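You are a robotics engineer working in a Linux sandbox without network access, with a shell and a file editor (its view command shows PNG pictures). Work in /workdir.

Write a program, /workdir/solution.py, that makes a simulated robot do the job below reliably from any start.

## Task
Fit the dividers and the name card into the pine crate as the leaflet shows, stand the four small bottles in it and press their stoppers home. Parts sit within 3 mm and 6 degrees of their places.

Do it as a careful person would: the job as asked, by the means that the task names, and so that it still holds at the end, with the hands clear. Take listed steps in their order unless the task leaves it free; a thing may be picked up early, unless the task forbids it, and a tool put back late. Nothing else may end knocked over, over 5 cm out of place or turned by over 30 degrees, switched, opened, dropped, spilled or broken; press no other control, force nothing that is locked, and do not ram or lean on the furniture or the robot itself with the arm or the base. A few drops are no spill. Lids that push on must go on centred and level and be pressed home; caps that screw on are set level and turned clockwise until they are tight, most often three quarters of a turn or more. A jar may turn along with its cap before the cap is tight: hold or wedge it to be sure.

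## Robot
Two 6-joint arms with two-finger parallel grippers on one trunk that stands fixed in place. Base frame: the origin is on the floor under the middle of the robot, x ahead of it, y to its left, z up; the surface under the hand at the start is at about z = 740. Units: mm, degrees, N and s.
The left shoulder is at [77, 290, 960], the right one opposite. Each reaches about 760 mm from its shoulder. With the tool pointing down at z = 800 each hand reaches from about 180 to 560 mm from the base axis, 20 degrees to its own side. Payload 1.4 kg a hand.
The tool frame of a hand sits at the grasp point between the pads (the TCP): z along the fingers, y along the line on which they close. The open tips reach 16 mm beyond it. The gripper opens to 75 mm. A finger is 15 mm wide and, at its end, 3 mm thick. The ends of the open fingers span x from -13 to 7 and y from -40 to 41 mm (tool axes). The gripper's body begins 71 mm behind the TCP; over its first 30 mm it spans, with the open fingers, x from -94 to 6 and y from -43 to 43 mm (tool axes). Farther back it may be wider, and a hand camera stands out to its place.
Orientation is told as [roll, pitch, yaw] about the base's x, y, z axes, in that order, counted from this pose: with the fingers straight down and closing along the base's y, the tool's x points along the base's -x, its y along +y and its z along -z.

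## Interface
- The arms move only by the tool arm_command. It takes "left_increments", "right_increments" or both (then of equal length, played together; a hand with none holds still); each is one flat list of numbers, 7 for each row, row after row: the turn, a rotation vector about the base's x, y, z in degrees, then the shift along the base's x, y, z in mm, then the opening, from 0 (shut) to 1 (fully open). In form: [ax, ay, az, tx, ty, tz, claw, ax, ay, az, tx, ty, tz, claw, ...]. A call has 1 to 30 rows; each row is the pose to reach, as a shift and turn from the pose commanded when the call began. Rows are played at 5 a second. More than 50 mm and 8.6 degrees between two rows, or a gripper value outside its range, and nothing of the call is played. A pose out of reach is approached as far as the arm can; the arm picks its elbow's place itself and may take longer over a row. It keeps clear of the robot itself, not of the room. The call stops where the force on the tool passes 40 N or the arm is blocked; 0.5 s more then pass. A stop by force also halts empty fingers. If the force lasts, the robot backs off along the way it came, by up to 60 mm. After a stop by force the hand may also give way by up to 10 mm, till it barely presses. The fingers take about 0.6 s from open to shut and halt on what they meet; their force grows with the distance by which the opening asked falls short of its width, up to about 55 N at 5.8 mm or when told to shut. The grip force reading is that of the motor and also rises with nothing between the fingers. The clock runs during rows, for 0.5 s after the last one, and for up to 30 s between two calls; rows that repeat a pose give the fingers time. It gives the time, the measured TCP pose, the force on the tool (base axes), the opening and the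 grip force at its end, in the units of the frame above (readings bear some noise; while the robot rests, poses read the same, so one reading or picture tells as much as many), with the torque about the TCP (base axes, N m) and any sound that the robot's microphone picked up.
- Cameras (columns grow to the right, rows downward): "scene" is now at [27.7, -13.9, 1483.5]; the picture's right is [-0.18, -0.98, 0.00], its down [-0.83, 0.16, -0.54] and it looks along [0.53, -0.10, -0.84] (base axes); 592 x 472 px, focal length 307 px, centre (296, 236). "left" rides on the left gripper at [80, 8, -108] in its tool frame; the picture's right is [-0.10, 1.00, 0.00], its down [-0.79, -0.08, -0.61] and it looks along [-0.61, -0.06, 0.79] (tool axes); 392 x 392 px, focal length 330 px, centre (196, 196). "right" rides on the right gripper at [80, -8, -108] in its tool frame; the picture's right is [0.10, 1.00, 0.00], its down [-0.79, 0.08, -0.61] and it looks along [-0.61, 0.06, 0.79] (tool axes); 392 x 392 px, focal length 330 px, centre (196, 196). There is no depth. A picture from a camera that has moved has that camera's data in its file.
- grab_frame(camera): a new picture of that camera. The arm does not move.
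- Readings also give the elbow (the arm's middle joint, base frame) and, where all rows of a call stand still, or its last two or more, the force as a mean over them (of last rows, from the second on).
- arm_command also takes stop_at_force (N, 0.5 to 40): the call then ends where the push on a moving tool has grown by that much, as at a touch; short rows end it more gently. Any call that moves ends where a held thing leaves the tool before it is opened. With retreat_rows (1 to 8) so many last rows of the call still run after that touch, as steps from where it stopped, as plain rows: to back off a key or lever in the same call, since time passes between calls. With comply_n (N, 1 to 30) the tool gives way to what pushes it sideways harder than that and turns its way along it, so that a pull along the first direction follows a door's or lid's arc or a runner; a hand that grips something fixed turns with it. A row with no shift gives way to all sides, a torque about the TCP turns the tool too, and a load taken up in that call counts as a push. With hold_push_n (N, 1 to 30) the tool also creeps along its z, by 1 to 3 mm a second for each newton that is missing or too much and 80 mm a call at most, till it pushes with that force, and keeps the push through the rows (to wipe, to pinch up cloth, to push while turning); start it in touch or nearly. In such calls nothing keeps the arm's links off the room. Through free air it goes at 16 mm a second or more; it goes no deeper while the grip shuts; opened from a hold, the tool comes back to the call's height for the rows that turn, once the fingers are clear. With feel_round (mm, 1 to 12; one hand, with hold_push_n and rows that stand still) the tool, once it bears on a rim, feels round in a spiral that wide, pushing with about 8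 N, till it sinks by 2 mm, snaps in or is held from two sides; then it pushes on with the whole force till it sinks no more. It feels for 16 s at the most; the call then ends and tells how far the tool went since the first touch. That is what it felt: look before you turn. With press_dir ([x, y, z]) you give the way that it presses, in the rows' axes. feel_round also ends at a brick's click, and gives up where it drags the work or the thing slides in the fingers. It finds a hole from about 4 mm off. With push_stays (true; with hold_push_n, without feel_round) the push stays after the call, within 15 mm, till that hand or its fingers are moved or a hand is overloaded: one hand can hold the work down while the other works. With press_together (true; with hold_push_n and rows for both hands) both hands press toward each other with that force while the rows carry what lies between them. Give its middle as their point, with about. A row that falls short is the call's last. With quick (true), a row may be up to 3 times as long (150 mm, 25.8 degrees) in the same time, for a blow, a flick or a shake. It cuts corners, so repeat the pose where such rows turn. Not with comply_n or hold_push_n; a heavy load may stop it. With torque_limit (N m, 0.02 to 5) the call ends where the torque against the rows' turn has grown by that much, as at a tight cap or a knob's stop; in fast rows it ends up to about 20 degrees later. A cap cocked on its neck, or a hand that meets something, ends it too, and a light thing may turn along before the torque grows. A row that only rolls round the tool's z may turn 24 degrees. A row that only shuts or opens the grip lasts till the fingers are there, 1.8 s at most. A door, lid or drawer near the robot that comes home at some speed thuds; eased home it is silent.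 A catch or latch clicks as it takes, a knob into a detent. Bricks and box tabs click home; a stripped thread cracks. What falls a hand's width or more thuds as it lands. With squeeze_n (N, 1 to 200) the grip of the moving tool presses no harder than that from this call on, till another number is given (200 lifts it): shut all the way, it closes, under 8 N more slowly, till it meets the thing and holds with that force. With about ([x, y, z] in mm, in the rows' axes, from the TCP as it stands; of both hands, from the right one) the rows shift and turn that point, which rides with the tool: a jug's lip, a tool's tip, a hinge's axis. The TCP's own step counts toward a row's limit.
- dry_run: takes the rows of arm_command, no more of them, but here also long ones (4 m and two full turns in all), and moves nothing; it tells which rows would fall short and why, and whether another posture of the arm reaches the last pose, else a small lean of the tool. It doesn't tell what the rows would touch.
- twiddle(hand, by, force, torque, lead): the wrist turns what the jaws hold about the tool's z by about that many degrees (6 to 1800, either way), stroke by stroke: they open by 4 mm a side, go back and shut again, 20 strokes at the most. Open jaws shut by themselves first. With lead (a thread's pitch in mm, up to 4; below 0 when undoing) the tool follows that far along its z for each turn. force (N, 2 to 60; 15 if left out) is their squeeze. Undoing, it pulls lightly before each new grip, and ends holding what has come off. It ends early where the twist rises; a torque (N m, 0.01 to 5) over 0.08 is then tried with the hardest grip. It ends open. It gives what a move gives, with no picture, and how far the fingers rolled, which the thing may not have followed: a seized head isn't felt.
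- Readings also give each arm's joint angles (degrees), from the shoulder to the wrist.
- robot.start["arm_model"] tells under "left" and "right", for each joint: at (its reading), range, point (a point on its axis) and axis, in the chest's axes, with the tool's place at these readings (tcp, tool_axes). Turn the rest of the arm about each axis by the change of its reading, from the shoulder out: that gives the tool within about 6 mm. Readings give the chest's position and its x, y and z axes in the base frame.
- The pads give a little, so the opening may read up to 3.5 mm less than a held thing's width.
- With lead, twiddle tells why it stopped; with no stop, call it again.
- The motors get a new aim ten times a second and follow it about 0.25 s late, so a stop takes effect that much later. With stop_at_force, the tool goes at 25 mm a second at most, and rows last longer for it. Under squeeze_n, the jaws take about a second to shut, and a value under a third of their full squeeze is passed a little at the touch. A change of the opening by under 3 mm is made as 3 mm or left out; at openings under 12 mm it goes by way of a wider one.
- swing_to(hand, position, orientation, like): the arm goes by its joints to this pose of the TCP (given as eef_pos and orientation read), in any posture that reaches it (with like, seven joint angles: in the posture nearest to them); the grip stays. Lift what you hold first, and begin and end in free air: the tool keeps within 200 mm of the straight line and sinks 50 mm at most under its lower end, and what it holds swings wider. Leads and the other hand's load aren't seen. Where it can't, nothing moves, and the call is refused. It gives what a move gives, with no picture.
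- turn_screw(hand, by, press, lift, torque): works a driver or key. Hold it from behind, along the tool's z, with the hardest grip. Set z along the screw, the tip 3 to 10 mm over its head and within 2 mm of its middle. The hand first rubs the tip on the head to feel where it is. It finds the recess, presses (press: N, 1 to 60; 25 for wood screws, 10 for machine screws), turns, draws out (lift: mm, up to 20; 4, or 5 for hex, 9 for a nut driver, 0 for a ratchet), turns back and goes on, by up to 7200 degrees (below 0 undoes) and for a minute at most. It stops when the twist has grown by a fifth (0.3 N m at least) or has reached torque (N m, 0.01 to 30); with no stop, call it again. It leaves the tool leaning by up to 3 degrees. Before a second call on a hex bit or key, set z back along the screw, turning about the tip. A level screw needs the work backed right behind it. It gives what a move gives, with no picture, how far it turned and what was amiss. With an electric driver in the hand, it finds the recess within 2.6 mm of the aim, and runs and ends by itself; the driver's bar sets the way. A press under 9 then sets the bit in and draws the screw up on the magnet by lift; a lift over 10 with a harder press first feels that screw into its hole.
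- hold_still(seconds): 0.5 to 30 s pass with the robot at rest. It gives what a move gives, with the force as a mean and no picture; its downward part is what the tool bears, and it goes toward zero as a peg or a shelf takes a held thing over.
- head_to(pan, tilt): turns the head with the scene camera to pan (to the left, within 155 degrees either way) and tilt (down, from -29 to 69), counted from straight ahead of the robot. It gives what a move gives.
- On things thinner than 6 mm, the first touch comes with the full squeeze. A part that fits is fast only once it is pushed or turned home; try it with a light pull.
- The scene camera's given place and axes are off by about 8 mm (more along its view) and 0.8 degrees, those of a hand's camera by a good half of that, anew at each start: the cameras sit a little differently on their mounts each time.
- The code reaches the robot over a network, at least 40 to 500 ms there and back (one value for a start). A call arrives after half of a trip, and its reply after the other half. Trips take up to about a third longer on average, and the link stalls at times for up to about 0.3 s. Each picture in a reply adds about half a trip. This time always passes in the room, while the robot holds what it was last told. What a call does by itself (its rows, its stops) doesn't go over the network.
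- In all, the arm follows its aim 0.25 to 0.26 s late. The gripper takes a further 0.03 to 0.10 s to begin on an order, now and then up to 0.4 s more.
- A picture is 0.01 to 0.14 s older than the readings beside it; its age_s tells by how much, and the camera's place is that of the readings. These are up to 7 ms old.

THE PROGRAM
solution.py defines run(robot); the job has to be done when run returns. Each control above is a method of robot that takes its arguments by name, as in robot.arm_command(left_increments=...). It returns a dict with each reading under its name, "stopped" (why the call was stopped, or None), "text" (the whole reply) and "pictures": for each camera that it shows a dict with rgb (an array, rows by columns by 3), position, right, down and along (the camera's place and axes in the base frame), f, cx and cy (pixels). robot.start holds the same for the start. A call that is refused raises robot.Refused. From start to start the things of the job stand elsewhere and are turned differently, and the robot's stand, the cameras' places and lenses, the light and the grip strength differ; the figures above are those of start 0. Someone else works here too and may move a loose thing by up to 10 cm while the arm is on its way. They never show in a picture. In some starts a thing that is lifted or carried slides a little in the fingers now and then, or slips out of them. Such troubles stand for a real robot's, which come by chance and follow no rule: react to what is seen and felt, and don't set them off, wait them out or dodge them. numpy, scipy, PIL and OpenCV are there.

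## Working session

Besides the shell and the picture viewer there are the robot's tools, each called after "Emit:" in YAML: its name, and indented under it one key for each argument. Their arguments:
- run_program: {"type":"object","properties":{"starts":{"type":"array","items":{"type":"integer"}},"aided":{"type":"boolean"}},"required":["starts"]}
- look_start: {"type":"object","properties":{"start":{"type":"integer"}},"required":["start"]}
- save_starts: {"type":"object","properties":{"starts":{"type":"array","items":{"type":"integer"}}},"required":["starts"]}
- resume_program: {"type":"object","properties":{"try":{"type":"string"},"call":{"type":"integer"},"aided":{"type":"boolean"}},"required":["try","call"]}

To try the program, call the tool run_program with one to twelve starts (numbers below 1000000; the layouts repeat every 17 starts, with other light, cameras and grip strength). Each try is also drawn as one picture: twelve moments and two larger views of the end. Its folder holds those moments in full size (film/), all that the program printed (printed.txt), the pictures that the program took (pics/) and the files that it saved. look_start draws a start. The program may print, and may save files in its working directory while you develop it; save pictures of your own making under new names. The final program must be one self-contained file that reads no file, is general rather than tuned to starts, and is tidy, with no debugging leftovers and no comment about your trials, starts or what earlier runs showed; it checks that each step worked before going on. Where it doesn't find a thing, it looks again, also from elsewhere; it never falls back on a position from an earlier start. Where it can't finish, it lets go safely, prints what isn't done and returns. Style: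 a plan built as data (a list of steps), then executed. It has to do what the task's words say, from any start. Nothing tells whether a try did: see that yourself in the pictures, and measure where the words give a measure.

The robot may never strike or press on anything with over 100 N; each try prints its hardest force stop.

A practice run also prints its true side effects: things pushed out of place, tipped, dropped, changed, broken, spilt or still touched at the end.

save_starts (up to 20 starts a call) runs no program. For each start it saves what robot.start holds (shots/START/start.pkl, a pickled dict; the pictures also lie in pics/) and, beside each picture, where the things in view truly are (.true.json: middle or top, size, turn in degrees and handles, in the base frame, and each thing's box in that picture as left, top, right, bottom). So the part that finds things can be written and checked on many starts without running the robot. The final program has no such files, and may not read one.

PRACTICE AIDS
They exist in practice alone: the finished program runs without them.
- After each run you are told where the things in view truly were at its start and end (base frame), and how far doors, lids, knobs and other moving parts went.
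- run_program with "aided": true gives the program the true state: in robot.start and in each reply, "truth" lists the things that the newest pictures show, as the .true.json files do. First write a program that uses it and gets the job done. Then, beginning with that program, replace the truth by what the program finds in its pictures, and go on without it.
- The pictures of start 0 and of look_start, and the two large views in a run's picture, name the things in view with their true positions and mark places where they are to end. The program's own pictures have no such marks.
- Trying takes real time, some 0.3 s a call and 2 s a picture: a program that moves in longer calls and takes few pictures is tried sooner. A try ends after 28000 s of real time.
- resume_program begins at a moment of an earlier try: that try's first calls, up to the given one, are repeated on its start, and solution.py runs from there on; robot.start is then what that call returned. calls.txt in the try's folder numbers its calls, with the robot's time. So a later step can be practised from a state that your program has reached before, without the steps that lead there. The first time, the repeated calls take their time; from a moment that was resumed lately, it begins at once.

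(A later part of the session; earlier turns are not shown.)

Emit:
run_program:
  starts: [26,27,28,29,30,31,32,33]
  aided: true

```text
start 26: the program ran to its end; ended at 112 s after 40 calls; force stops 0; side effects: none; picture: runs/008_start26/film.png
truly, at the start (base frame, mm): long divider middle [415.0, 270.0, 786.0], turned -90.0 degrees; short divider middle [505.0, 270.0, 786.0], turned -90.0 degrees; name card middle [335.0, 270.0, 775.0], turned -90.0 degrees; small rhubarb wine bottle middle [291.0, -310.0, 844.0], turned -89.0 degrees; small rhubarb wine bottle middle [278.0, 27.0, 844.0], turned -29.0 degrees; small rhubarb wine bottle middle [490.0, -482.0, 765.0], turned 179.0 degrees; small rhubarb wine bottle middle [491.0, -285.0, 844.0], turned 111.0 degrees; cork stopper middle [533.0, -14.0, 764.0], turned -117.0 degrees; cork stopper middle [322.0, -132.0, 764.0], turned 18.0 degrees; cork stopper middle [482.0, -103.0, 764.0], turned -72.0 degrees; cork stopper middle [271.0, -379.0, 755.0], turned 113.0 degrees; pine bottle crate middle [430.0, 40.0, 784.0], turned -90.0 degrees; green work board middle [435.0, 40.0, 752.0], turned -90.0 degrees
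truly, at the end (base frame, mm): long divider middle [415.0, 270.0, 786.0], turned -90.0 degrees; short divider middle [505.0, 270.0, 786.0], turned -90.0 degrees; name card middle [335.0, 270.0, 775.0], turned -90.0 degrees; small rhubarb wine bottle middle [291.0, -310.0, 844.0], turned -89.0 degrees; small rhubarb wine bottle middle [278.0, 27.0, 844.0], turned -29.0 degrees; small rhubarb wine bottle middle [490.0, -482.0, 765.0], turned 179.0 degrees; small rhubarb wine bottle middle [491.0, -285.0, 844.0], turned 111.0 degrees; cork stopper middle [533.0, -14.0, 764.0], turned -117.0 degrees; cork stopper middle [322.0, -132.0, 764.0], turned 18.0 degrees; cork stopper middle [482.0, -103.0, 764.0], turned -72.0 degrees; cork stopper middle [271.0, -379.0, 755.0], turned 113.0 degrees
calls 41 sim 111.6 real 108 cpu 8

start 27: the program ran to its end; ended at 85 s after 36 calls; force stops 0; side effects: none; picture: runs/008_start27/film.png
truly, at the start (base frame, mm): long divider middle [415.0, 320.0, 786.0], turned -90.0 degrees; short divider middle [505.0, 320.0, 786.0], turned -90.0 degrees; name card middle [335.0, 320.0, 775.0], turned -90.0 degrees; small rhubarb wine bottle middle [537.0, -137.0, 844.0], turned 4.0 degrees; small rhubarb wine bottle middle [316.0, -155.0, 844.0], turned 18.0 degrees; small rhubarb wine bottle middle [281.0, 11.0, 844.0], turned -7.0 degrees; small rhubarb wine bottle middle [399.0, -441.0, 765.0], turned 4.0 degrees; cork stopper middle [461.0, -47.0, 764.0], turned -143.0 degrees; cork stopper middle [518.0, -235.0, 764.0], turned -15.0 degrees; cork stopper middle [455.0, -174.0, 764.0], turned -101.0 degrees; cork stopper middle [546.0, -78.0, 764.0], turned -87.0 degrees; pine bottle crate middle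 [430.0, 90.0, 784.0], turned -90.0 degrees; green work board middle [435.0, 90.0, 752.0], turned -90.0 degrees
truly, at the end (base frame, mm): long divider middle [415.0, 320.0, 786.0], turned -90.0 degrees; short divider middle [505.0, 320.0, 786.0], turned -90.0 degrees; name card middle [335.0, 320.0, 775.0], turned -90.0 degrees; small rhubarb wine bottle middle [537.0, -137.0, 844.0], turned 4.0 degrees; small rhubarb wine bottle middle [316.0, -155.0, 844.0], turned 18.0 degrees; small rhubarb wine bottle middle [281.0, 11.0, 844.0], turned -7.0 degrees; small rhubarb wine bottle middle [399.0, -441.0, 765.0], turned 4.0 degrees; cork stopper middle [461.0, -47.0, 764.0], turned -143.0 degrees; cork stopper middle [518.0, -235.0, 764.0], turned -15.0 degrees; cork stopper middle [455.0, -174.0, 764.0], turned -101.0 degrees; cork stopper middle [546.0, -78.0, 764.0], turned -87.0 degrees
calls 37 sim 84.9 real 86 cpu 7

start 28: the program ran to its end; ended at 95 s after 38 calls; force stops 0; side effects: none; picture: runs/008_start28/film.png
truly, at the start (base frame, mm): long divider middle [415.0, 420.0, 786.0], turned -90.0 degrees; short divider middle [505.0, 420.0, 786.0], turned -90.0 degrees; name card middle [335.0, 420.0, 775.0], turned -90.0 degrees; small rhubarb wine bottle middle [326.0, 64.0, 844.0], turned 36.0 degrees; small rhubarb wine bottle middle [482.0, 41.0, 844.0], turned 140.0 degrees; small rhubarb wine bottle middle [527.0, -146.0, 844.0], turned 34.0 degrees; small rhubarb wine bottle middle [379.0, -51.0, 844.0], turned 174.0 degrees; cork stopper middle [277.0, -85.0, 764.0], turned -71.0 degrees; cork stopper middle [309.0, -194.0, 764.0], turned -47.0 degrees; cork stopper middle [315.0, 181.0, 764.0], turned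 85.0 degrees; cork stopper middle [457.0, -241.0, 755.0], turned 163.0 degrees; pine bottle crate middle [430.0, 190.0, 784.0], turned -90.0 degrees; green work board middle [435.0, 190.0, 752.0], turned -90.0 degrees
truly, at the end (base frame, mm): long divider middle [415.0, 420.0, 786.0], turned -90.0 degrees; short divider middle [505.0, 420.0, 786.0], turned -90.0 degrees; name card middle [335.0, 420.0, 775.0], turned -90.0 degrees; small rhubarb wine bottle middle [326.0, 64.0, 844.0], turned 36.0 degrees; small rhubarb wine bottle middle [482.0, 41.0, 844.0], turned 140.0 degrees; small rhubarb wine bottle middle [527.0, -146.0, 844.0], turned 34.0 degrees; small rhubarb wine bottle middle [379.0, -51.0, 844.0], turned 174.0 degrees; cork stopper middle [277.0, -85.0, 764.0], turned -71.0 degrees; cork stopper middle [309.0, -194.0, 764.0], turned -47.0 degrees; cork stopper middle [315.0, 181.0, 764.0], turned 85.0 degrees; cork stopper middle [457.0, -241.0, 755.0], turned 163.0 degrees
calls 39 sim 94.6 real 94 cpu 7

start 29: the program ran to its end; ended at 109 s after 41 calls; force stops 0; side effects: none; picture: runs/008_start29/film.png
truly, at the start (base frame, mm): long divider middle [465.0, 370.0, 786.0], turned -90.0 degrees; short divider middle [555.0, 370.0, 786.0], turned -90.0 degrees; name card middle [385.0, 370.0, 775.0], turned -90.0 degrees; small rhubarb wine bottle middle [479.0, -74.0, 844.0], turned -177.0 degrees; small rhubarb wine bottle middle [542.0, -207.0, 844.0], turned -50.0 degrees; small rhubarb wine bottle middle [573.0, 11.0, 844.0], turned -69.0 degrees; small rhubarb wine bottle middle [602.0, 96.0, 844.0], turned -172.0 degrees; cork stopper middle [358.0, -117.0, 764.0], turned 140.0 degrees; cork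 stopper middle [518.0, -300.0, 755.0], turned -176.0 degrees; cork stopper middle [357.0, 107.0, 764.0], turned -115.0 degrees; cork stopper middle [413.0, -294.0, 755.0], turned 126.0 degrees; pine bottle crate middle [480.0, 140.0, 784.0], turned -90.0 degrees; green work board middle [485.0, 140.0, 752.0], turned -90.0 degrees
truly, at the end (base frame, mm): long divider middle [465.0, 370.0, 786.0], turned -90.0 degrees; short divider middle [555.0, 370.0, 786.0], turned -90.0 degrees; name card middle [385.0, 370.0, 775.0], turned -90.0 degrees; small rhubarb wine bottle middle [479.0, -74.0, 844.0], turned -177.0 degrees; small rhubarb wine bottle middle [542.0, -207.0, 844.0], turned -50.0 degrees; small rhubarb wine bottle middle [573.0, 11.0, 844.0], turned -69.0 degrees; small rhubarb wine bottle middle [602.0, 96.0, 844.0], turned -172.0 degrees; cork stopper middle [358.0, -117.0, 764.0], turned 140.0 degrees; cork stopper middle [518.0, -300.0, 755.0], turned -176.0 degrees; cork stopper middle [357.0, 107.0, 764.0], turned -115.0 degrees; cork stopper middle [413.0, -294.0, 755.0], turned 126.0 degrees
calls 42 sim 109.0 real 102 cpu 7

start 30: the program ran to its end; ended at 100 s after 36 calls; force stops 0; side effects: none; picture: runs/008_start30/film.png
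truly, at the start (base frame, mm): long divider middle [465.0, 270.0, 786.0], turned -90.0 degrees; short divider middle [555.0, 270.0, 786.0], turned -90.0 degrees; name card middle [385.0, 270.0, 775.0], turned -90.0 degrees; small rhubarb wine bottle middle [349.0, 56.0, 844.0], turned -77.0 degrees; small rhubarb wine bottle middle [620.0, -92.0, 844.0], turned 150.0 degrees; small rhubarb wine bottle middle [524.0, -196.0, 844.0], turned 89.0 degrees; small rhubarb wine bottle middle [600.0, -266.0, 844.0], turned 127.0 degrees; cork stopper middle [400.0, -399.0, 755.0], turned -81.0 degrees; cork stopper middle [380.0, -89.0, 764.0], turned 174.0 degrees; cork stopper middle [341.0, -177.0, 764.0], turned -64.0 degrees; cork stopper middle [332.0, -277.0, 764.0], turned -45.0 degrees; pine bottle crate middle [480.0, 40.0, 784.0], turned -90.0 degrees; green work board middle [485.0, 40.0, 752.0], turned -90.0 degrees
truly, at the end (base frame, mm): long divider middle [465.0, 270.0, 786.0], turned -90.0 degrees; short divider middle [555.0, 270.0, 786.0], turned -90.0 degrees; name card middle [385.0, 270.0, 775.0], turned -90.0 degrees; small rhubarb wine bottle middle [349.0, 56.0, 844.0], turned -77.0 degrees; small rhubarb wine bottle middle [620.0, -92.0, 844.0], turned 150.0 degrees; small rhubarb wine bottle middle [524.0, -196.0, 844.0], turned 89.0 degrees; small rhubarb wine bottle middle [600.0, -266.0, 844.0], turned 127.0 degrees; cork stopper middle [400.0, -399.0, 755.0], turned -81.0 degrees; cork stopper middle [380.0, -89.0, 764.0], turned 174.0 degrees; cork stopper middle [341.0, -177.0, 764.0], turned -64.0 degrees; cork stopper middle [332.0, -277.0, 764.0], turned -45.0 degrees
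calls 37 sim 99.4 real 94 cpu 7

start 31: the program ran to its end; ended at 91 s after 35 calls; force stops 0; side effects: none; picture: runs/008_start31/film.png
truly, at the start (base frame, mm): long divider middle [515.0, 220.0, 786.0], turned -90.0 degrees; short divider middle [605.0, 220.0, 786.0], turned -90.0 degrees; name card middle [435.0, 220.0, 775.0], turned -90.0 degrees; small rhubarb wine bottle middle [381.0, -319.0, 844.0], turned 103.0 degrees; small rhubarb wine bottle middle [409.0, -446.0, 835.0], turned 153.0 degrees; small rhubarb wine bottle middle [662.0, -118.0, 844.0], turned -88.0 degrees; small rhubarb wine bottle middle [654.0, -252.0, 844.0], turned 8.0 degrees; cork stopper middle [380.0, -253.0, 764.0], turned 126.0 degrees; cork stopper middle [585.0, -288.0, 764.0], turned 39.0 degrees; cork stopper middle [485.0, -242.0, 764.0], turned -37.0 degrees; cork stopper middle [455.0, -149.0, 764.0], turned 130.0 degrees; pine bottle crate middle [530.0, -10.0, 784.0], turned -90.0 degrees; green work board middle [535.0, -10.0, 752.0], turned -90.0 degrees
truly, at the end (base frame, mm): long divider middle [515.0, 220.0, 786.0], turned -90.0 degrees; short divider middle [605.0, 220.0, 786.0], turned -90.0 degrees; name card middle [435.0, 220.0, 775.0], turned -90.0 degrees; small rhubarb wine bottle middle [381.0, -319.0, 844.0], turned 103.0 degrees; small rhubarb wine bottle middle [409.0, -446.0, 835.0], turned 153.0 degrees; small rhubarb wine bottle middle [662.0, -118.0, 844.0], turned -88.0 degrees; small rhubarb wine bottle middle [654.0, -252.0, 844.0], turned 8.0 degrees; cork stopper middle [380.0, -253.0, 764.0], turned 126.0 degrees; cork stopper middle [585.0, -288.0, 764.0], turned 39.0 degrees; cork stopper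 middle [485.0, -242.0, 764.0], turned -37.0 degrees; cork stopper middle [455.0, -149.0, 764.0], turned 130.0 degrees
calls 36 sim 90.2 real 87 cpu 6

start 32: the program ran to its end; ended at 108 s after 39 calls; force stops 0; side effects: none; picture: runs/008_start32/film.png
truly, at the start (base frame, mm): long divider middle [515.0, 370.0, 786.0], turned -90.0 degrees; short divider middle [605.0, 370.0, 786.0], turned -90.0 degrees; name card middle [435.0, 370.0, 775.0], turned -90.0 degrees; small rhubarb wine bottle middle [485.0, 23.0, 844.0], turned 11.0 degrees; small rhubarb wine bottle middle [398.0, -230.0, 844.0], turned 131.0 degrees; small rhubarb wine bottle middle [659.0, 128.0, 844.0], turned 147.0 degrees; cork stopper middle [616.0, -3.0, 764.0], turned -74.0 degrees; cork stopper middle [419.0, -46.0, 764.0], turned 21.0 degrees; cork stopper middle [399.0, 37.0, 764.0], turned 150.0 degrees; cork stopper middle [518.0, -81.0, 764.0], turned -47.0 degrees; pine bottle crate middle [530.0, 140.0, 784.0], turned -90.0 degrees; green work board middle [535.0, 140.0, 752.0], turned -90.0 degrees
truly, at the end (base frame, mm): long divider middle [515.0, 370.0, 786.0], turned -90.0 degrees; short divider middle [605.0, 370.0, 786.0], turned -90.0 degrees; name card middle [435.0, 370.0, 775.0], turned -90.0 degrees; small rhubarb wine bottle middle [485.0, 23.0, 844.0], turned 11.0 degrees; small rhubarb wine bottle middle [398.0, -230.0, 844.0], turned 131.0 degrees; small rhubarb wine bottle middle [659.0, 128.0, 844.0], turned 147.0 degrees; small rhubarb wine bottle middle [623.0, -236.0, 844.0], turned -166.0 degrees; cork stopper middle [616.0, -3.0, 764.0], turned -74.0 degrees; cork stopper middle [419.0, -46.0, 764.0], turned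 21.0 degrees; cork stopper middle [399.0, 37.0, 764.0], turned 150.0 degrees; cork stopper middle [518.0, -81.0, 764.0], turned -47.0 degrees
calls 40 sim 106.8 real 101 cpu 7

start 33: the program ran to its end; ended at 100 s after 37 calls; force stops 0; side effects: none; picture: runs/008_start33/film.png
truly, at the start (base frame, mm): long divider middle [415.0, 320.0, 786.0], turned -90.0 degrees; short divider middle [505.0, 320.0, 786.0], turned -90.0 degrees; name card middle [335.0, 320.0, 775.0], turned -90.0 degrees; small rhubarb wine bottle middle [286.0, -100.0, 844.0], turned -68.0 degrees; small rhubarb wine bottle middle [474.0, -430.0, 765.0], turned -177.0 degrees; small rhubarb wine bottle middle [277.0, 75.0, 844.0], turned 41.0 degrees; small rhubarb wine bottle middle [476.0, -218.0, 844.0], turned 142.0 degrees; cork stopper middle [389.0, -135.0, 764.0], turned 119.0 degrees; cork stopper middle [392.0, -306.0, 764.0], turned -38.0 degrees; cork stopper middle [282.0, -175.0, 764.0], turned -97.0 degrees; cork stopper middle [321.0, -346.0, 755.0], turned -95.0 degrees; pine bottle crate middle [430.0, 90.0, 784.0], turned -90.0 degrees; green work board middle [435.0, 90.0, 752.0], turned -90.0 degrees
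truly, at the end (base frame, mm): long divider middle [415.0, 320.0, 786.0], turned -90.0 degrees; short divider middle [505.0, 320.0, 786.0], turned -90.0 degrees; name card middle [335.0, 320.0, 775.0], turned -90.0 degrees; small rhubarb wine bottle middle [286.0, -100.0, 844.0], turned -68.0 degrees; small rhubarb wine bottle middle [474.0, -430.0, 765.0], turned -177.0 degrees; small rhubarb wine bottle middle [277.0, 75.0, 844.0], turned 41.0 degrees; small rhubarb wine bottle middle [476.0, -218.0, 844.0], turned 142.0 degrees; cork stopper middle [389.0, -135.0, 764.0], turned 119.0 degrees; cork stopper middle [392.0, -306.0, 764.0], turned -38.0 degrees; cork stopper middle [282.0, -175.0, 764.0], turned -97.0 degrees; cork stopper middle [321.0, -346.0, 755.0], turned -95.0 degrees
calls 38 sim 100.2 real 93 cpu 6
```

```bash
cd /workdir; python3 - <<'E'
import cv2,numpy as np,glob
ims=[]
for i in range(17,34):
    f=sorted(glob.glob(f'/workdir/runs/00[78]_start{i}/pics/*scene.png'))[1]
    ims.append(cv2.imread(f)[110:350,96:496])
ims+=[np.zeros((240,400,3),np.uint8)]*3
cv2.imwrite('/workdir/v/a.png',np.vstack([np.hstack(ims[r*5:r*5+5]) for r in range(4)]))
E
```

```text
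(no output)
```

View /workdir/v/a.png

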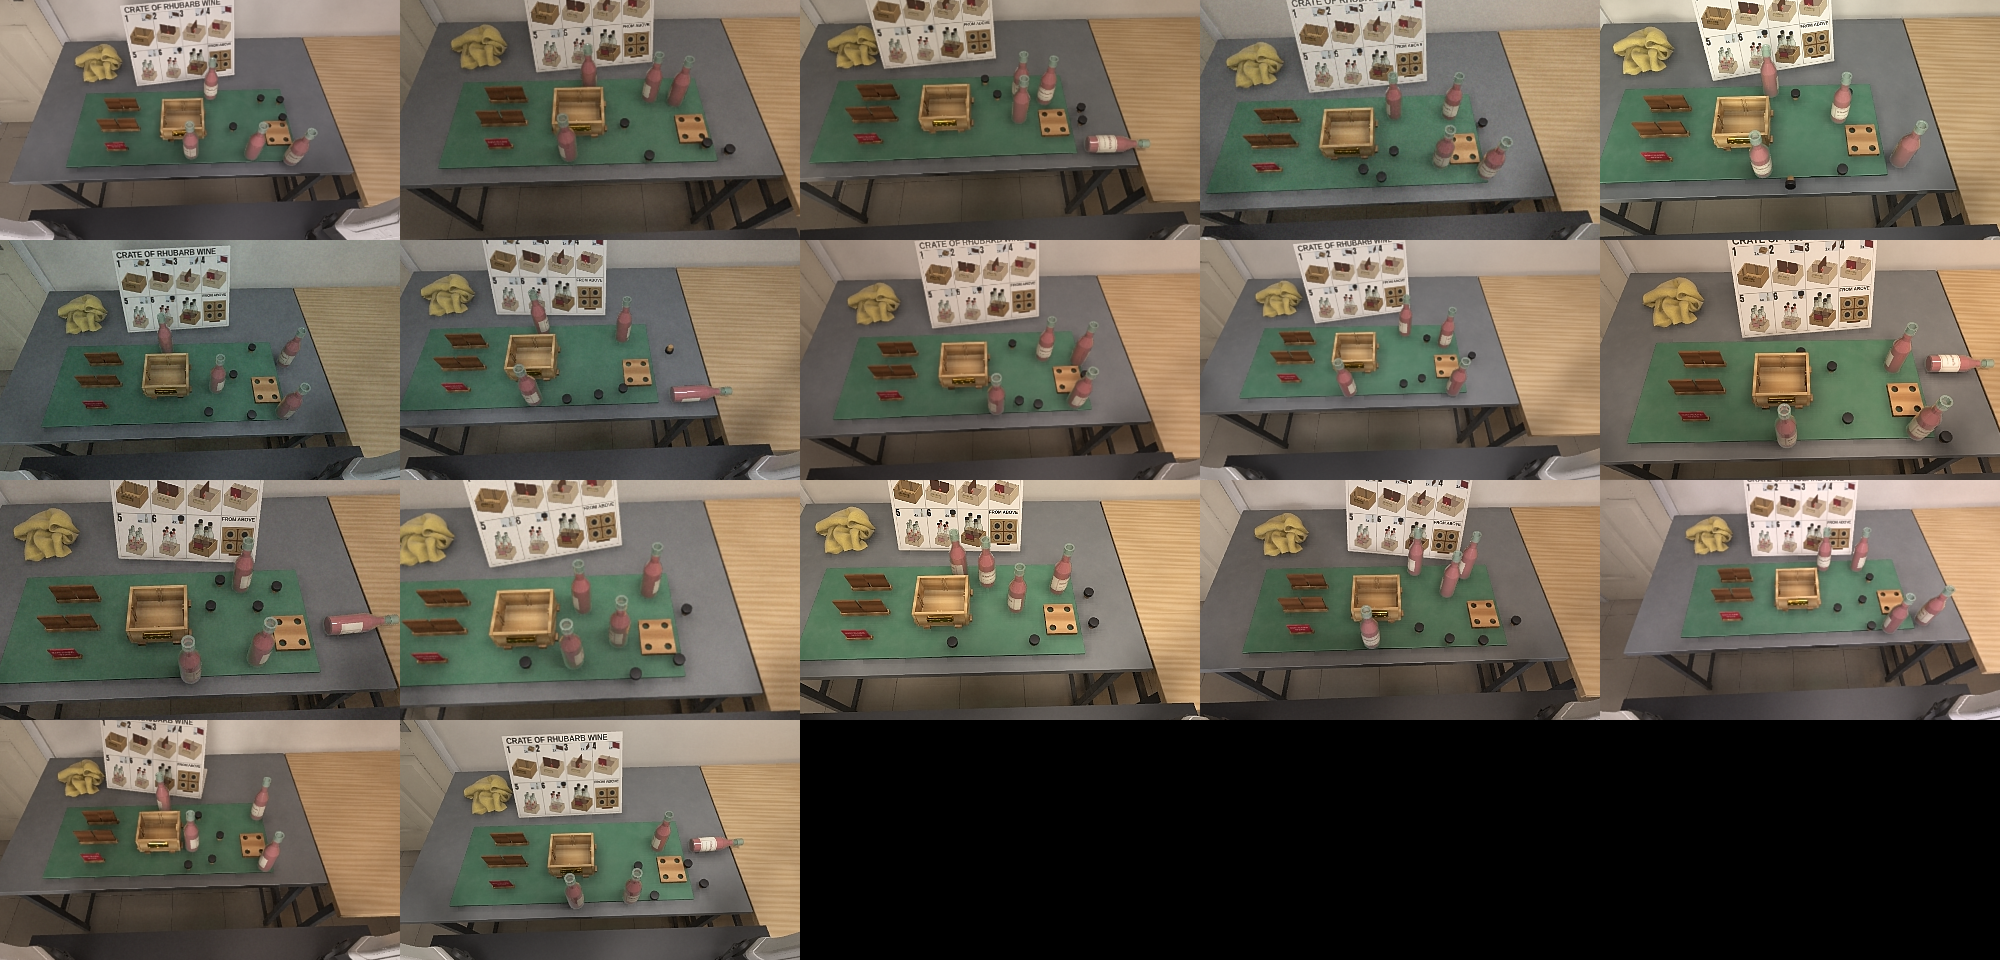

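```bash
cd /workdir; wc -l src/* dev/*.py; cat src/a_geometry.py src/b_shapes.py
```

```text
   151 src/a_geometry.py
   154 src/b_shapes.py
   141 src/c_arm.py
   139 src/d_vision.py
   151 src/e_room.py
    92 src/f_rig.py
    34 dev/ba.py
    15 dev/crop.py
    67 dev/fing.py
   103 dev/fit0.py
    39 dev/harness.py
    76 dev/kin.py
    40 dev/km.py
    36 dev/km2.py
    28 dev/km3.py
    26 dev/mock0.py
    39 dev/ortho.py
    33 dev/ov.py
   828 dev/prog.py
    32 dev/safe.py
    20 dev/sheet.py
    11 dev/t1.py
     7 dev/t2.py
    33 dev/x_data.py
  2295 total
"""Assemble the bottle crate: two dividers, the name card, four bottles and their stoppers.

The head camera maps the table. The hand cameras are calibrated on their own fingers and on
the crate, and then measure every part before it is gripped, while it is held and after it is
let go. The job is a list of steps (see plan), each with an action and a check.
Units are mm, degrees and N; poses are 4 x 4 matrices in the robot's base frame.
"""
import itertools
from collections import namedtuple

import cv2
import numpy as np
from scipy.ndimage import gaussian_filter1d
from scipy.optimize import least_squares
from scipy.sparse.csgraph import dijkstra
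from scipy.spatial.transform import Rotation

TABLE_Z = 740.0
BOARD_Z = 749.0
UP = np.array([0.0, 0.0, 1.0])


class Trouble(Exception):
    """Something did not go as intended; the step may be tried again."""


# ---------------------------------------------------------------------------- geometry

def shift(x=0.0, y=0.0, z=0.0):
    pose = np.tile(np.eye(4), np.broadcast(x, y, z).shape + (1, 1))
    pose[..., 0, 3], pose[..., 1, 3], pose[..., 2, 3] = x, y, z
    return pose


def spin(axis, degrees):
    """Turn about a coordinate axis ("x", "y" or "z"); the angle may be an array."""
    i, j = {"x": (1, 2), "y": (2, 0), "z": (0, 1)}[axis]
    angle = np.radians(degrees)
    pose = np.tile(np.eye(4), np.shape(angle) + (1, 1))
    pose[..., i, i] = pose[..., j, j] = np.cos(angle)
    pose[..., j, i] = np.sin(angle)
    pose[..., i, j] = -np.sin(angle)
    return pose


def motion(six):
    """Pose from a rotation vector and a shift."""
    pose = np.eye(4)
    pose[:3, :3] = cv2.Rodrigues(np.radians(np.asarray(six[:3], float)))[0]
    pose[:3, 3] = six[3:]
    return pose


def turn_of(pose):
    return Rotation.from_matrix(pose[..., :3, :3]).as_rotvec(degrees=True)


def inverse(pose):
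    return np.linalg.inv(pose)


def apply(pose, points):
    return np.asarray(points, float) @ np.swapaxes(pose[..., :3, :3], -1, -2) + pose[..., None, :3, 3]


def place_of(pose):
    return pose[..., :3, 3]


def difference(goal, pose):
    """Turn and shift, in base axes, that lead from pose to goal."""
    return np.concatenate([turn_of(goal @ inverse(pose)), place_of(goal) - place_of(pose)], -1)


def moved(pose, six):
    """The pose turned about its own origin and shifted, in base axes."""
    result = motion(six)
    result[:3, :3] = result[:3, :3] @ pose[:3, :3]
    result[:3, 3] += pose[:3, 3]
    return result


def between(start, end, count):
    """Poses along the straight line from start (left out) to end."""
    step = difference(end, start)
    return np.array([moved(start, step * (k + 1) / count) for k in range(count)])


def norm(vectors):
    return np.linalg.norm(vectors, axis=-1)


def unit(vectors):
    return vectors / np.maximum(norm(vectors), 1e-9)[..., None]


def dot(a, b):
    return (a * b).sum(-1)


def lean_of(pose):
    return float(np.degrees(np.arccos(np.clip(pose[2, 2], -1, 1))))


def yaw_of(pose):
    return float(np.degrees(np.arctan2(pose[1, 0], pose[0, 0])))


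Solid = namedtuple("Solid", "pose half round")


def box(x0, x1, y0, y1, z0, z1):
    low, high = np.array([x0, y0, z0], float), np.array([x1, y1, z1], float)
    return Solid(shift(*(low + high) / 2), abs(high - low) / 2, False)


def cylinder(radius, z0, z1):
    return Solid(shift(z=(z0 + z1) / 2), np.array([radius, radius, (z1 - z0) / 2]), True)


class Solids:
    """Boxes and cylinders, for distances and for lines of sight."""

    def __init__(self, solids):
        self.inward = inverse(np.array([s.pose for s in solids]).reshape(-1, 4, 4))
        self.half = np.array([s.half for s in solids]).reshape(-1, 1, 3)
        self.round = np.array([s.round for s in solids], bool)

    def distance(self, points):
        """Distance of each point from the nearest solid, below zero inside it."""
        local = apply(self.inward, points.reshape(-1, 3))
        beyond = abs(local) - self.half
        beyond[self.round, :, 0] = norm(local[self.round, :, :2]) - self.half[self.round, :, 0]
        beyond[self.round, :, 1] = -1e3
        distance = norm(np.maximum(beyond, 0)) + np.minimum(beyond.max(-1), 0)
        return distance.min(0, initial=1e3).reshape(points.shape[:-1])

    def hide(self, eye, points):
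        """Which points lie behind a solid, seen from the eye."""
        half = self.half - 0.6
        start = apply(self.inward, eye[None])
        ray = apply(self.inward, points) - start + 1e-7
        ends = np.array([(-half - start) / ray, (half - start) / ray])
        enter, leave = ends.min(0), ends.max(0)
        a, b = dot(ray[..., :2], ray[..., :2]), dot(ray[..., :2], start[..., :2])
        root = b * b - a * (dot(start[..., :2], start[..., :2]) - half[..., 0] ** 2)
        reach = np.sign(root) * np.sqrt(abs(root))
        enter[self.round, :, 0] = ((-b - reach) / a)[self.round]
        leave[self.round, :, 0] = ((-b + reach) / a)[self.round]
        enter, leave = enter.max(-1), leave.min(-1)
        return ((enter < leave) & (enter < 1) & (leave > 0)).any(0)


# ------------------------------------------------------------------------------ shapes

X, Y, Z = np.eye(3)
RED, DARK, ANY = range(3)
TONES = np.array([[3.0, -3.0, 0.0], [-0.6, -0.6, -0.6], [0.0, 0.0, 0.0]])

Edge = namedtuple("Edge", "points along face other crease tone")
Outline = namedtuple("Outline", "points along outward rim tone")


def straight(start, end, face, other, crease=False, tone=RED, pitch=5.0):
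    """Samples of the edge between two faces. A crease also shows where both faces are seen."""
    start, end = np.array(start, float), np.array(end, float)
    count = max(2, int(norm(end - start) / pitch))
    points = start + np.linspace(0.06, 0.94, count)[:, None] * (end - start)
    return Edge(points, *(np.array([v] * count) for v in (unit(end - start), face, other, crease, tone)))


def ring(radius, z, axial, radial=1, crease=False, tone=ANY, count=36):
    """Samples of the circular edge between an end face and a cylinder."""
    out = spin("z", np.arange(count) * 360 / count)[:, :3, 0]
    return Edge(out * radius + z * Z, np.cross(Z, out), out * radial,
                *(np.array([v] * count) for v in (axial * Z, crease, tone)))


def box_edges(solid, **style):
    edges = []
    for along, a, b in ((X, Y, Z), (Y, Z, X), (Z, X, Y)):
        for face, other in itertools.product((a, -a), (b, -b)):
            middle = place_of(solid.pose) + (face + other) * solid.half
            edges.append(straight(middle - along * solid.half, middle + along * solid.half, face, other, **style))
    return edges


class Shape:
    """A rigid part: solids for clearances, edges and turned flanks for fitting it to pictures."""

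    def __init__(self, solids, edges=(), flanks=(), balls=None):
        self.solids = solids
        self.edges = Edge(*map(np.concatenate, zip(*edges))) if edges else None
        self.flanks = np.array([(*(np.add(low, np.subtract(high, low) * t)), *unit(np.subtract(high, low)), tone)
                                for low, high, count, tone in flanks for t in np.linspace(0, 1, count)])
        self.balls = balls

    def outline(self, eye):
        """The edges that may show from the eye, in the part's own frame."""
        edges = self.edges
        ray = unit(eye - edges.points)
        a, b = dot(edges.face, ray), dot(edges.other, ray)
        rim = (a > 0) != (b > 0)
        shown = (rim | (edges.crease & (a > 0))) & (np.minimum(abs(a), abs(b)) > 0.03)
        parts = [(edges.points[shown], edges.along[shown], (edges.face + edges.other)[shown],
                  rim[shown], np.where(rim, edges.tone, ANY)[shown])]
        if len(self.flanks):
            r, z, dr, dz, tone = self.flanks.T
            cosine = (r + dr * (eye[2] - z) / dz) / max(norm(eye[:2]), 1e-3)
            shown = abs(cosine) < 0.9
            for side in (1, -1):
                angle = np.arctan2(eye[1], eye[0]) + side * np.arccos(np.clip(cosine, -1, 1))
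                out = np.c_[np.cos(angle), np.sin(angle), 0 * angle]
                parts.append([v[shown] for v in (out * r[:, None] + np.outer(z, Z), out * dr[:, None] + np.outer(dz, Z),
                                                 out, shown, tone.astype(int))])
        return Outline(*map(np.concatenate, zip(*parts)))


CRATE_OUT, CRATE_IN, RIM_Z, FLOOR_Z = (65.5, 74.5), (57.6, 66.8), 69.3, 8.0
POCKET_X, POCKET_FLOOR_Z, POCKET_TOP_Z = -70.7, 44.0, 58.0
CELL = (30.1, 34.6)
DIVIDER_HEIGHT, BOTTLE_HEIGHT, CORK_LENGTH, STOPPER_HEIGHT = 74.0, 190.0, 19.0, 31.0


def crate_shape():
    (ox, oy), (ix, iy), top = CRATE_OUT, CRATE_IN, RIM_Z
    solids = [box(-ix, ix, -iy, iy, 0, FLOOR_Z), box(-75.5, -ox, -36, 36, 41.5, POCKET_TOP_Z)]
    edges = []
    for s in (1, -1):
        solids += [box(s * ix, s * ox, -oy, oy, 0, top), box(-ox, ox, s * iy, s * oy, 0, top)]
        edges += [straight((s * ox, -oy, top), (s * ox, oy, top), s * X, Z),
                  straight((-ox, s * oy, top), (ox, s * oy, top), s * Y, Z),
                  straight((s * ix, -iy, top), (s * ix, iy, top), -s * X, Z, crease=True, tone=ANY),
                  straight((-ix, s * iy, top), (ix, s * iy, top), -s * Y, Z, crease=True, tone=ANY),
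                  straight((s * ox, -30, 0), (s * ox, 30, 0), s * X, -Z),
                  straight((-25, s * oy, 0), (25, s * oy, 0), s * Y, -Z)]
        edges += [straight((s * ox, t * oy, 12), (s * ox, t * oy, top), s * X, t * Y) for t in (1, -1)]
    return Shape(solids, edges)


def plate_shape(length, thickness, height):
    """A plate standing along y, with its origin in the middle of its lower edge."""
    solid = box(-thickness / 2, thickness / 2, -length / 2, length / 2, 0, height)
    balls = [(0, y, z, 4) for y in np.linspace(3 - length / 2, length / 2 - 3, 9) for z in np.linspace(4, height - 4, 4)]
    return Shape([solid], box_edges(solid, crease=True, pitch=4.0), balls=np.array(balls))


def bottle_shape():
    """Origin in the middle of the base. The pink filling and the collar are what shows."""
    solids = [cylinder(25.5, 0, 108), cylinder(22, 108, 120), cylinder(17.5, 120, 133),
              cylinder(12.3, 133, 170), cylinder(14, 170, BOTTLE_HEIGHT)]
    edges = [ring(14, BOTTLE_HEIGHT, 1, crease=True), ring(9.3, BOTTLE_HEIGHT, 1, -1, crease=True), ring(14, 170, -1)]
    flanks = [((23, 7), (23, 23), 6, RED), ((23, 89), (23, 104), 6, RED), ((22.2, 110), (11, 140), 12, RED),
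              ((10, 145), (10, 152), 3, RED), ((14, 172), (14, 188), 7, ANY)]
    balls = [(0, 0, z, 26) for z in (26, 48, 70, 92, 108)] + [(0, 0, 135, 18), (0, 0, 158, 14), (0, 0, 178, 16)]
    balls += [(*19.5 * spin("z", a)[:2, 0], 6, 6) for a in range(0, 360, 45)]
    return Shape(solids, edges, flanks, np.array(balls))


def stopper_shape():
    """Origin in the middle of the cork's end."""
    solids = [cylinder(9, 0, CORK_LENGTH), cylinder(14.5, CORK_LENGTH, STOPPER_HEIGHT)]
    edges = [ring(14.5, STOPPER_HEIGHT, 1, tone=DARK), ring(14.5, CORK_LENGTH, -1, tone=DARK), ring(9, 0, -1, count=20)]
    flanks = [((14.5, CORK_LENGTH + 2), (14.5, STOPPER_HEIGHT - 2), 5, DARK), ((9, 3), (9, CORK_LENGTH - 2), 6, ANY)]
    return Shape(solids, edges, flanks, np.array([(0, 0, 9, 9.5), (0, 0, 24, 15.5)]))


class Fingers:
    """The outline of the two fingers as their own camera sees them, in the tool frame."""

    solids = []
    CORNERS = np.array([[-52.1, 2.34, -36.9], [-26.0, 0.59, -7.6], [-17.5, 0.05, 1.85], [-4.95, 0.0, 15.5],
                        [5.1, 0.12, 16.0], [5.95, 2.63, 16.0], [6.1, 7.5, -11.7], [6.4, 22.45, -48.0]])

    def __init__(self, opening):
        self.sides = [(self.CORNERS + opening / 2 * Y) * (1, s, 1) for s in (1, -1)]

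    def outline(self, eye):
        points, along, outward = [], [], []
        for sign, corners in zip((1, -1), self.sides):
            for start, end, count in zip(corners, corners[1:], (14, 6, 6, 2, 2, 12, 14)):
                points += [start + (end - start) * (k + 0.5) / count for k in range(count)]
                along += [unit(end - start)] * count
                outward += [sign * np.cross(end - start, start - eye)] * count
        count = len(points)
        return Outline(np.array(points), np.array(along), np.array(outward), np.ones(count, bool), np.full(count, DARK))


CRATE, BOTTLE, STOPPER = crate_shape(), bottle_shape(), stopper_shape()
LONG_DIVIDER = plate_shape(132, 5, DIVIDER_HEIGHT)
SHORT_DIVIDER = plate_shape(114, 5, DIVIDER_HEIGHT)
CARD = plate_shape(64, 3, 52)
BOARD_SOLID = box(-160, 160, -400, 400, TABLE_Z - BOARD_Z, 0)
BOARD = Shape([BOARD_SOLID], box_edges(BOARD_SOLID, tone=ANY, pitch=12.0))


class Thing:
    """A part and where it is thought to be; doubt is how far off that may be."""

    def __init__(self, name, shape, pose, doubt=0.0):
        self.name, self.shape, self.pose, self.doubt = name, shape, pose, doubt

    def solids(self, pose=None, grown=0.0):
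        pose = self.pose if pose is None else pose
        return [Solid(pose @ s.pose, s.half + grown, s.round) for s in self.shape.solids]
```

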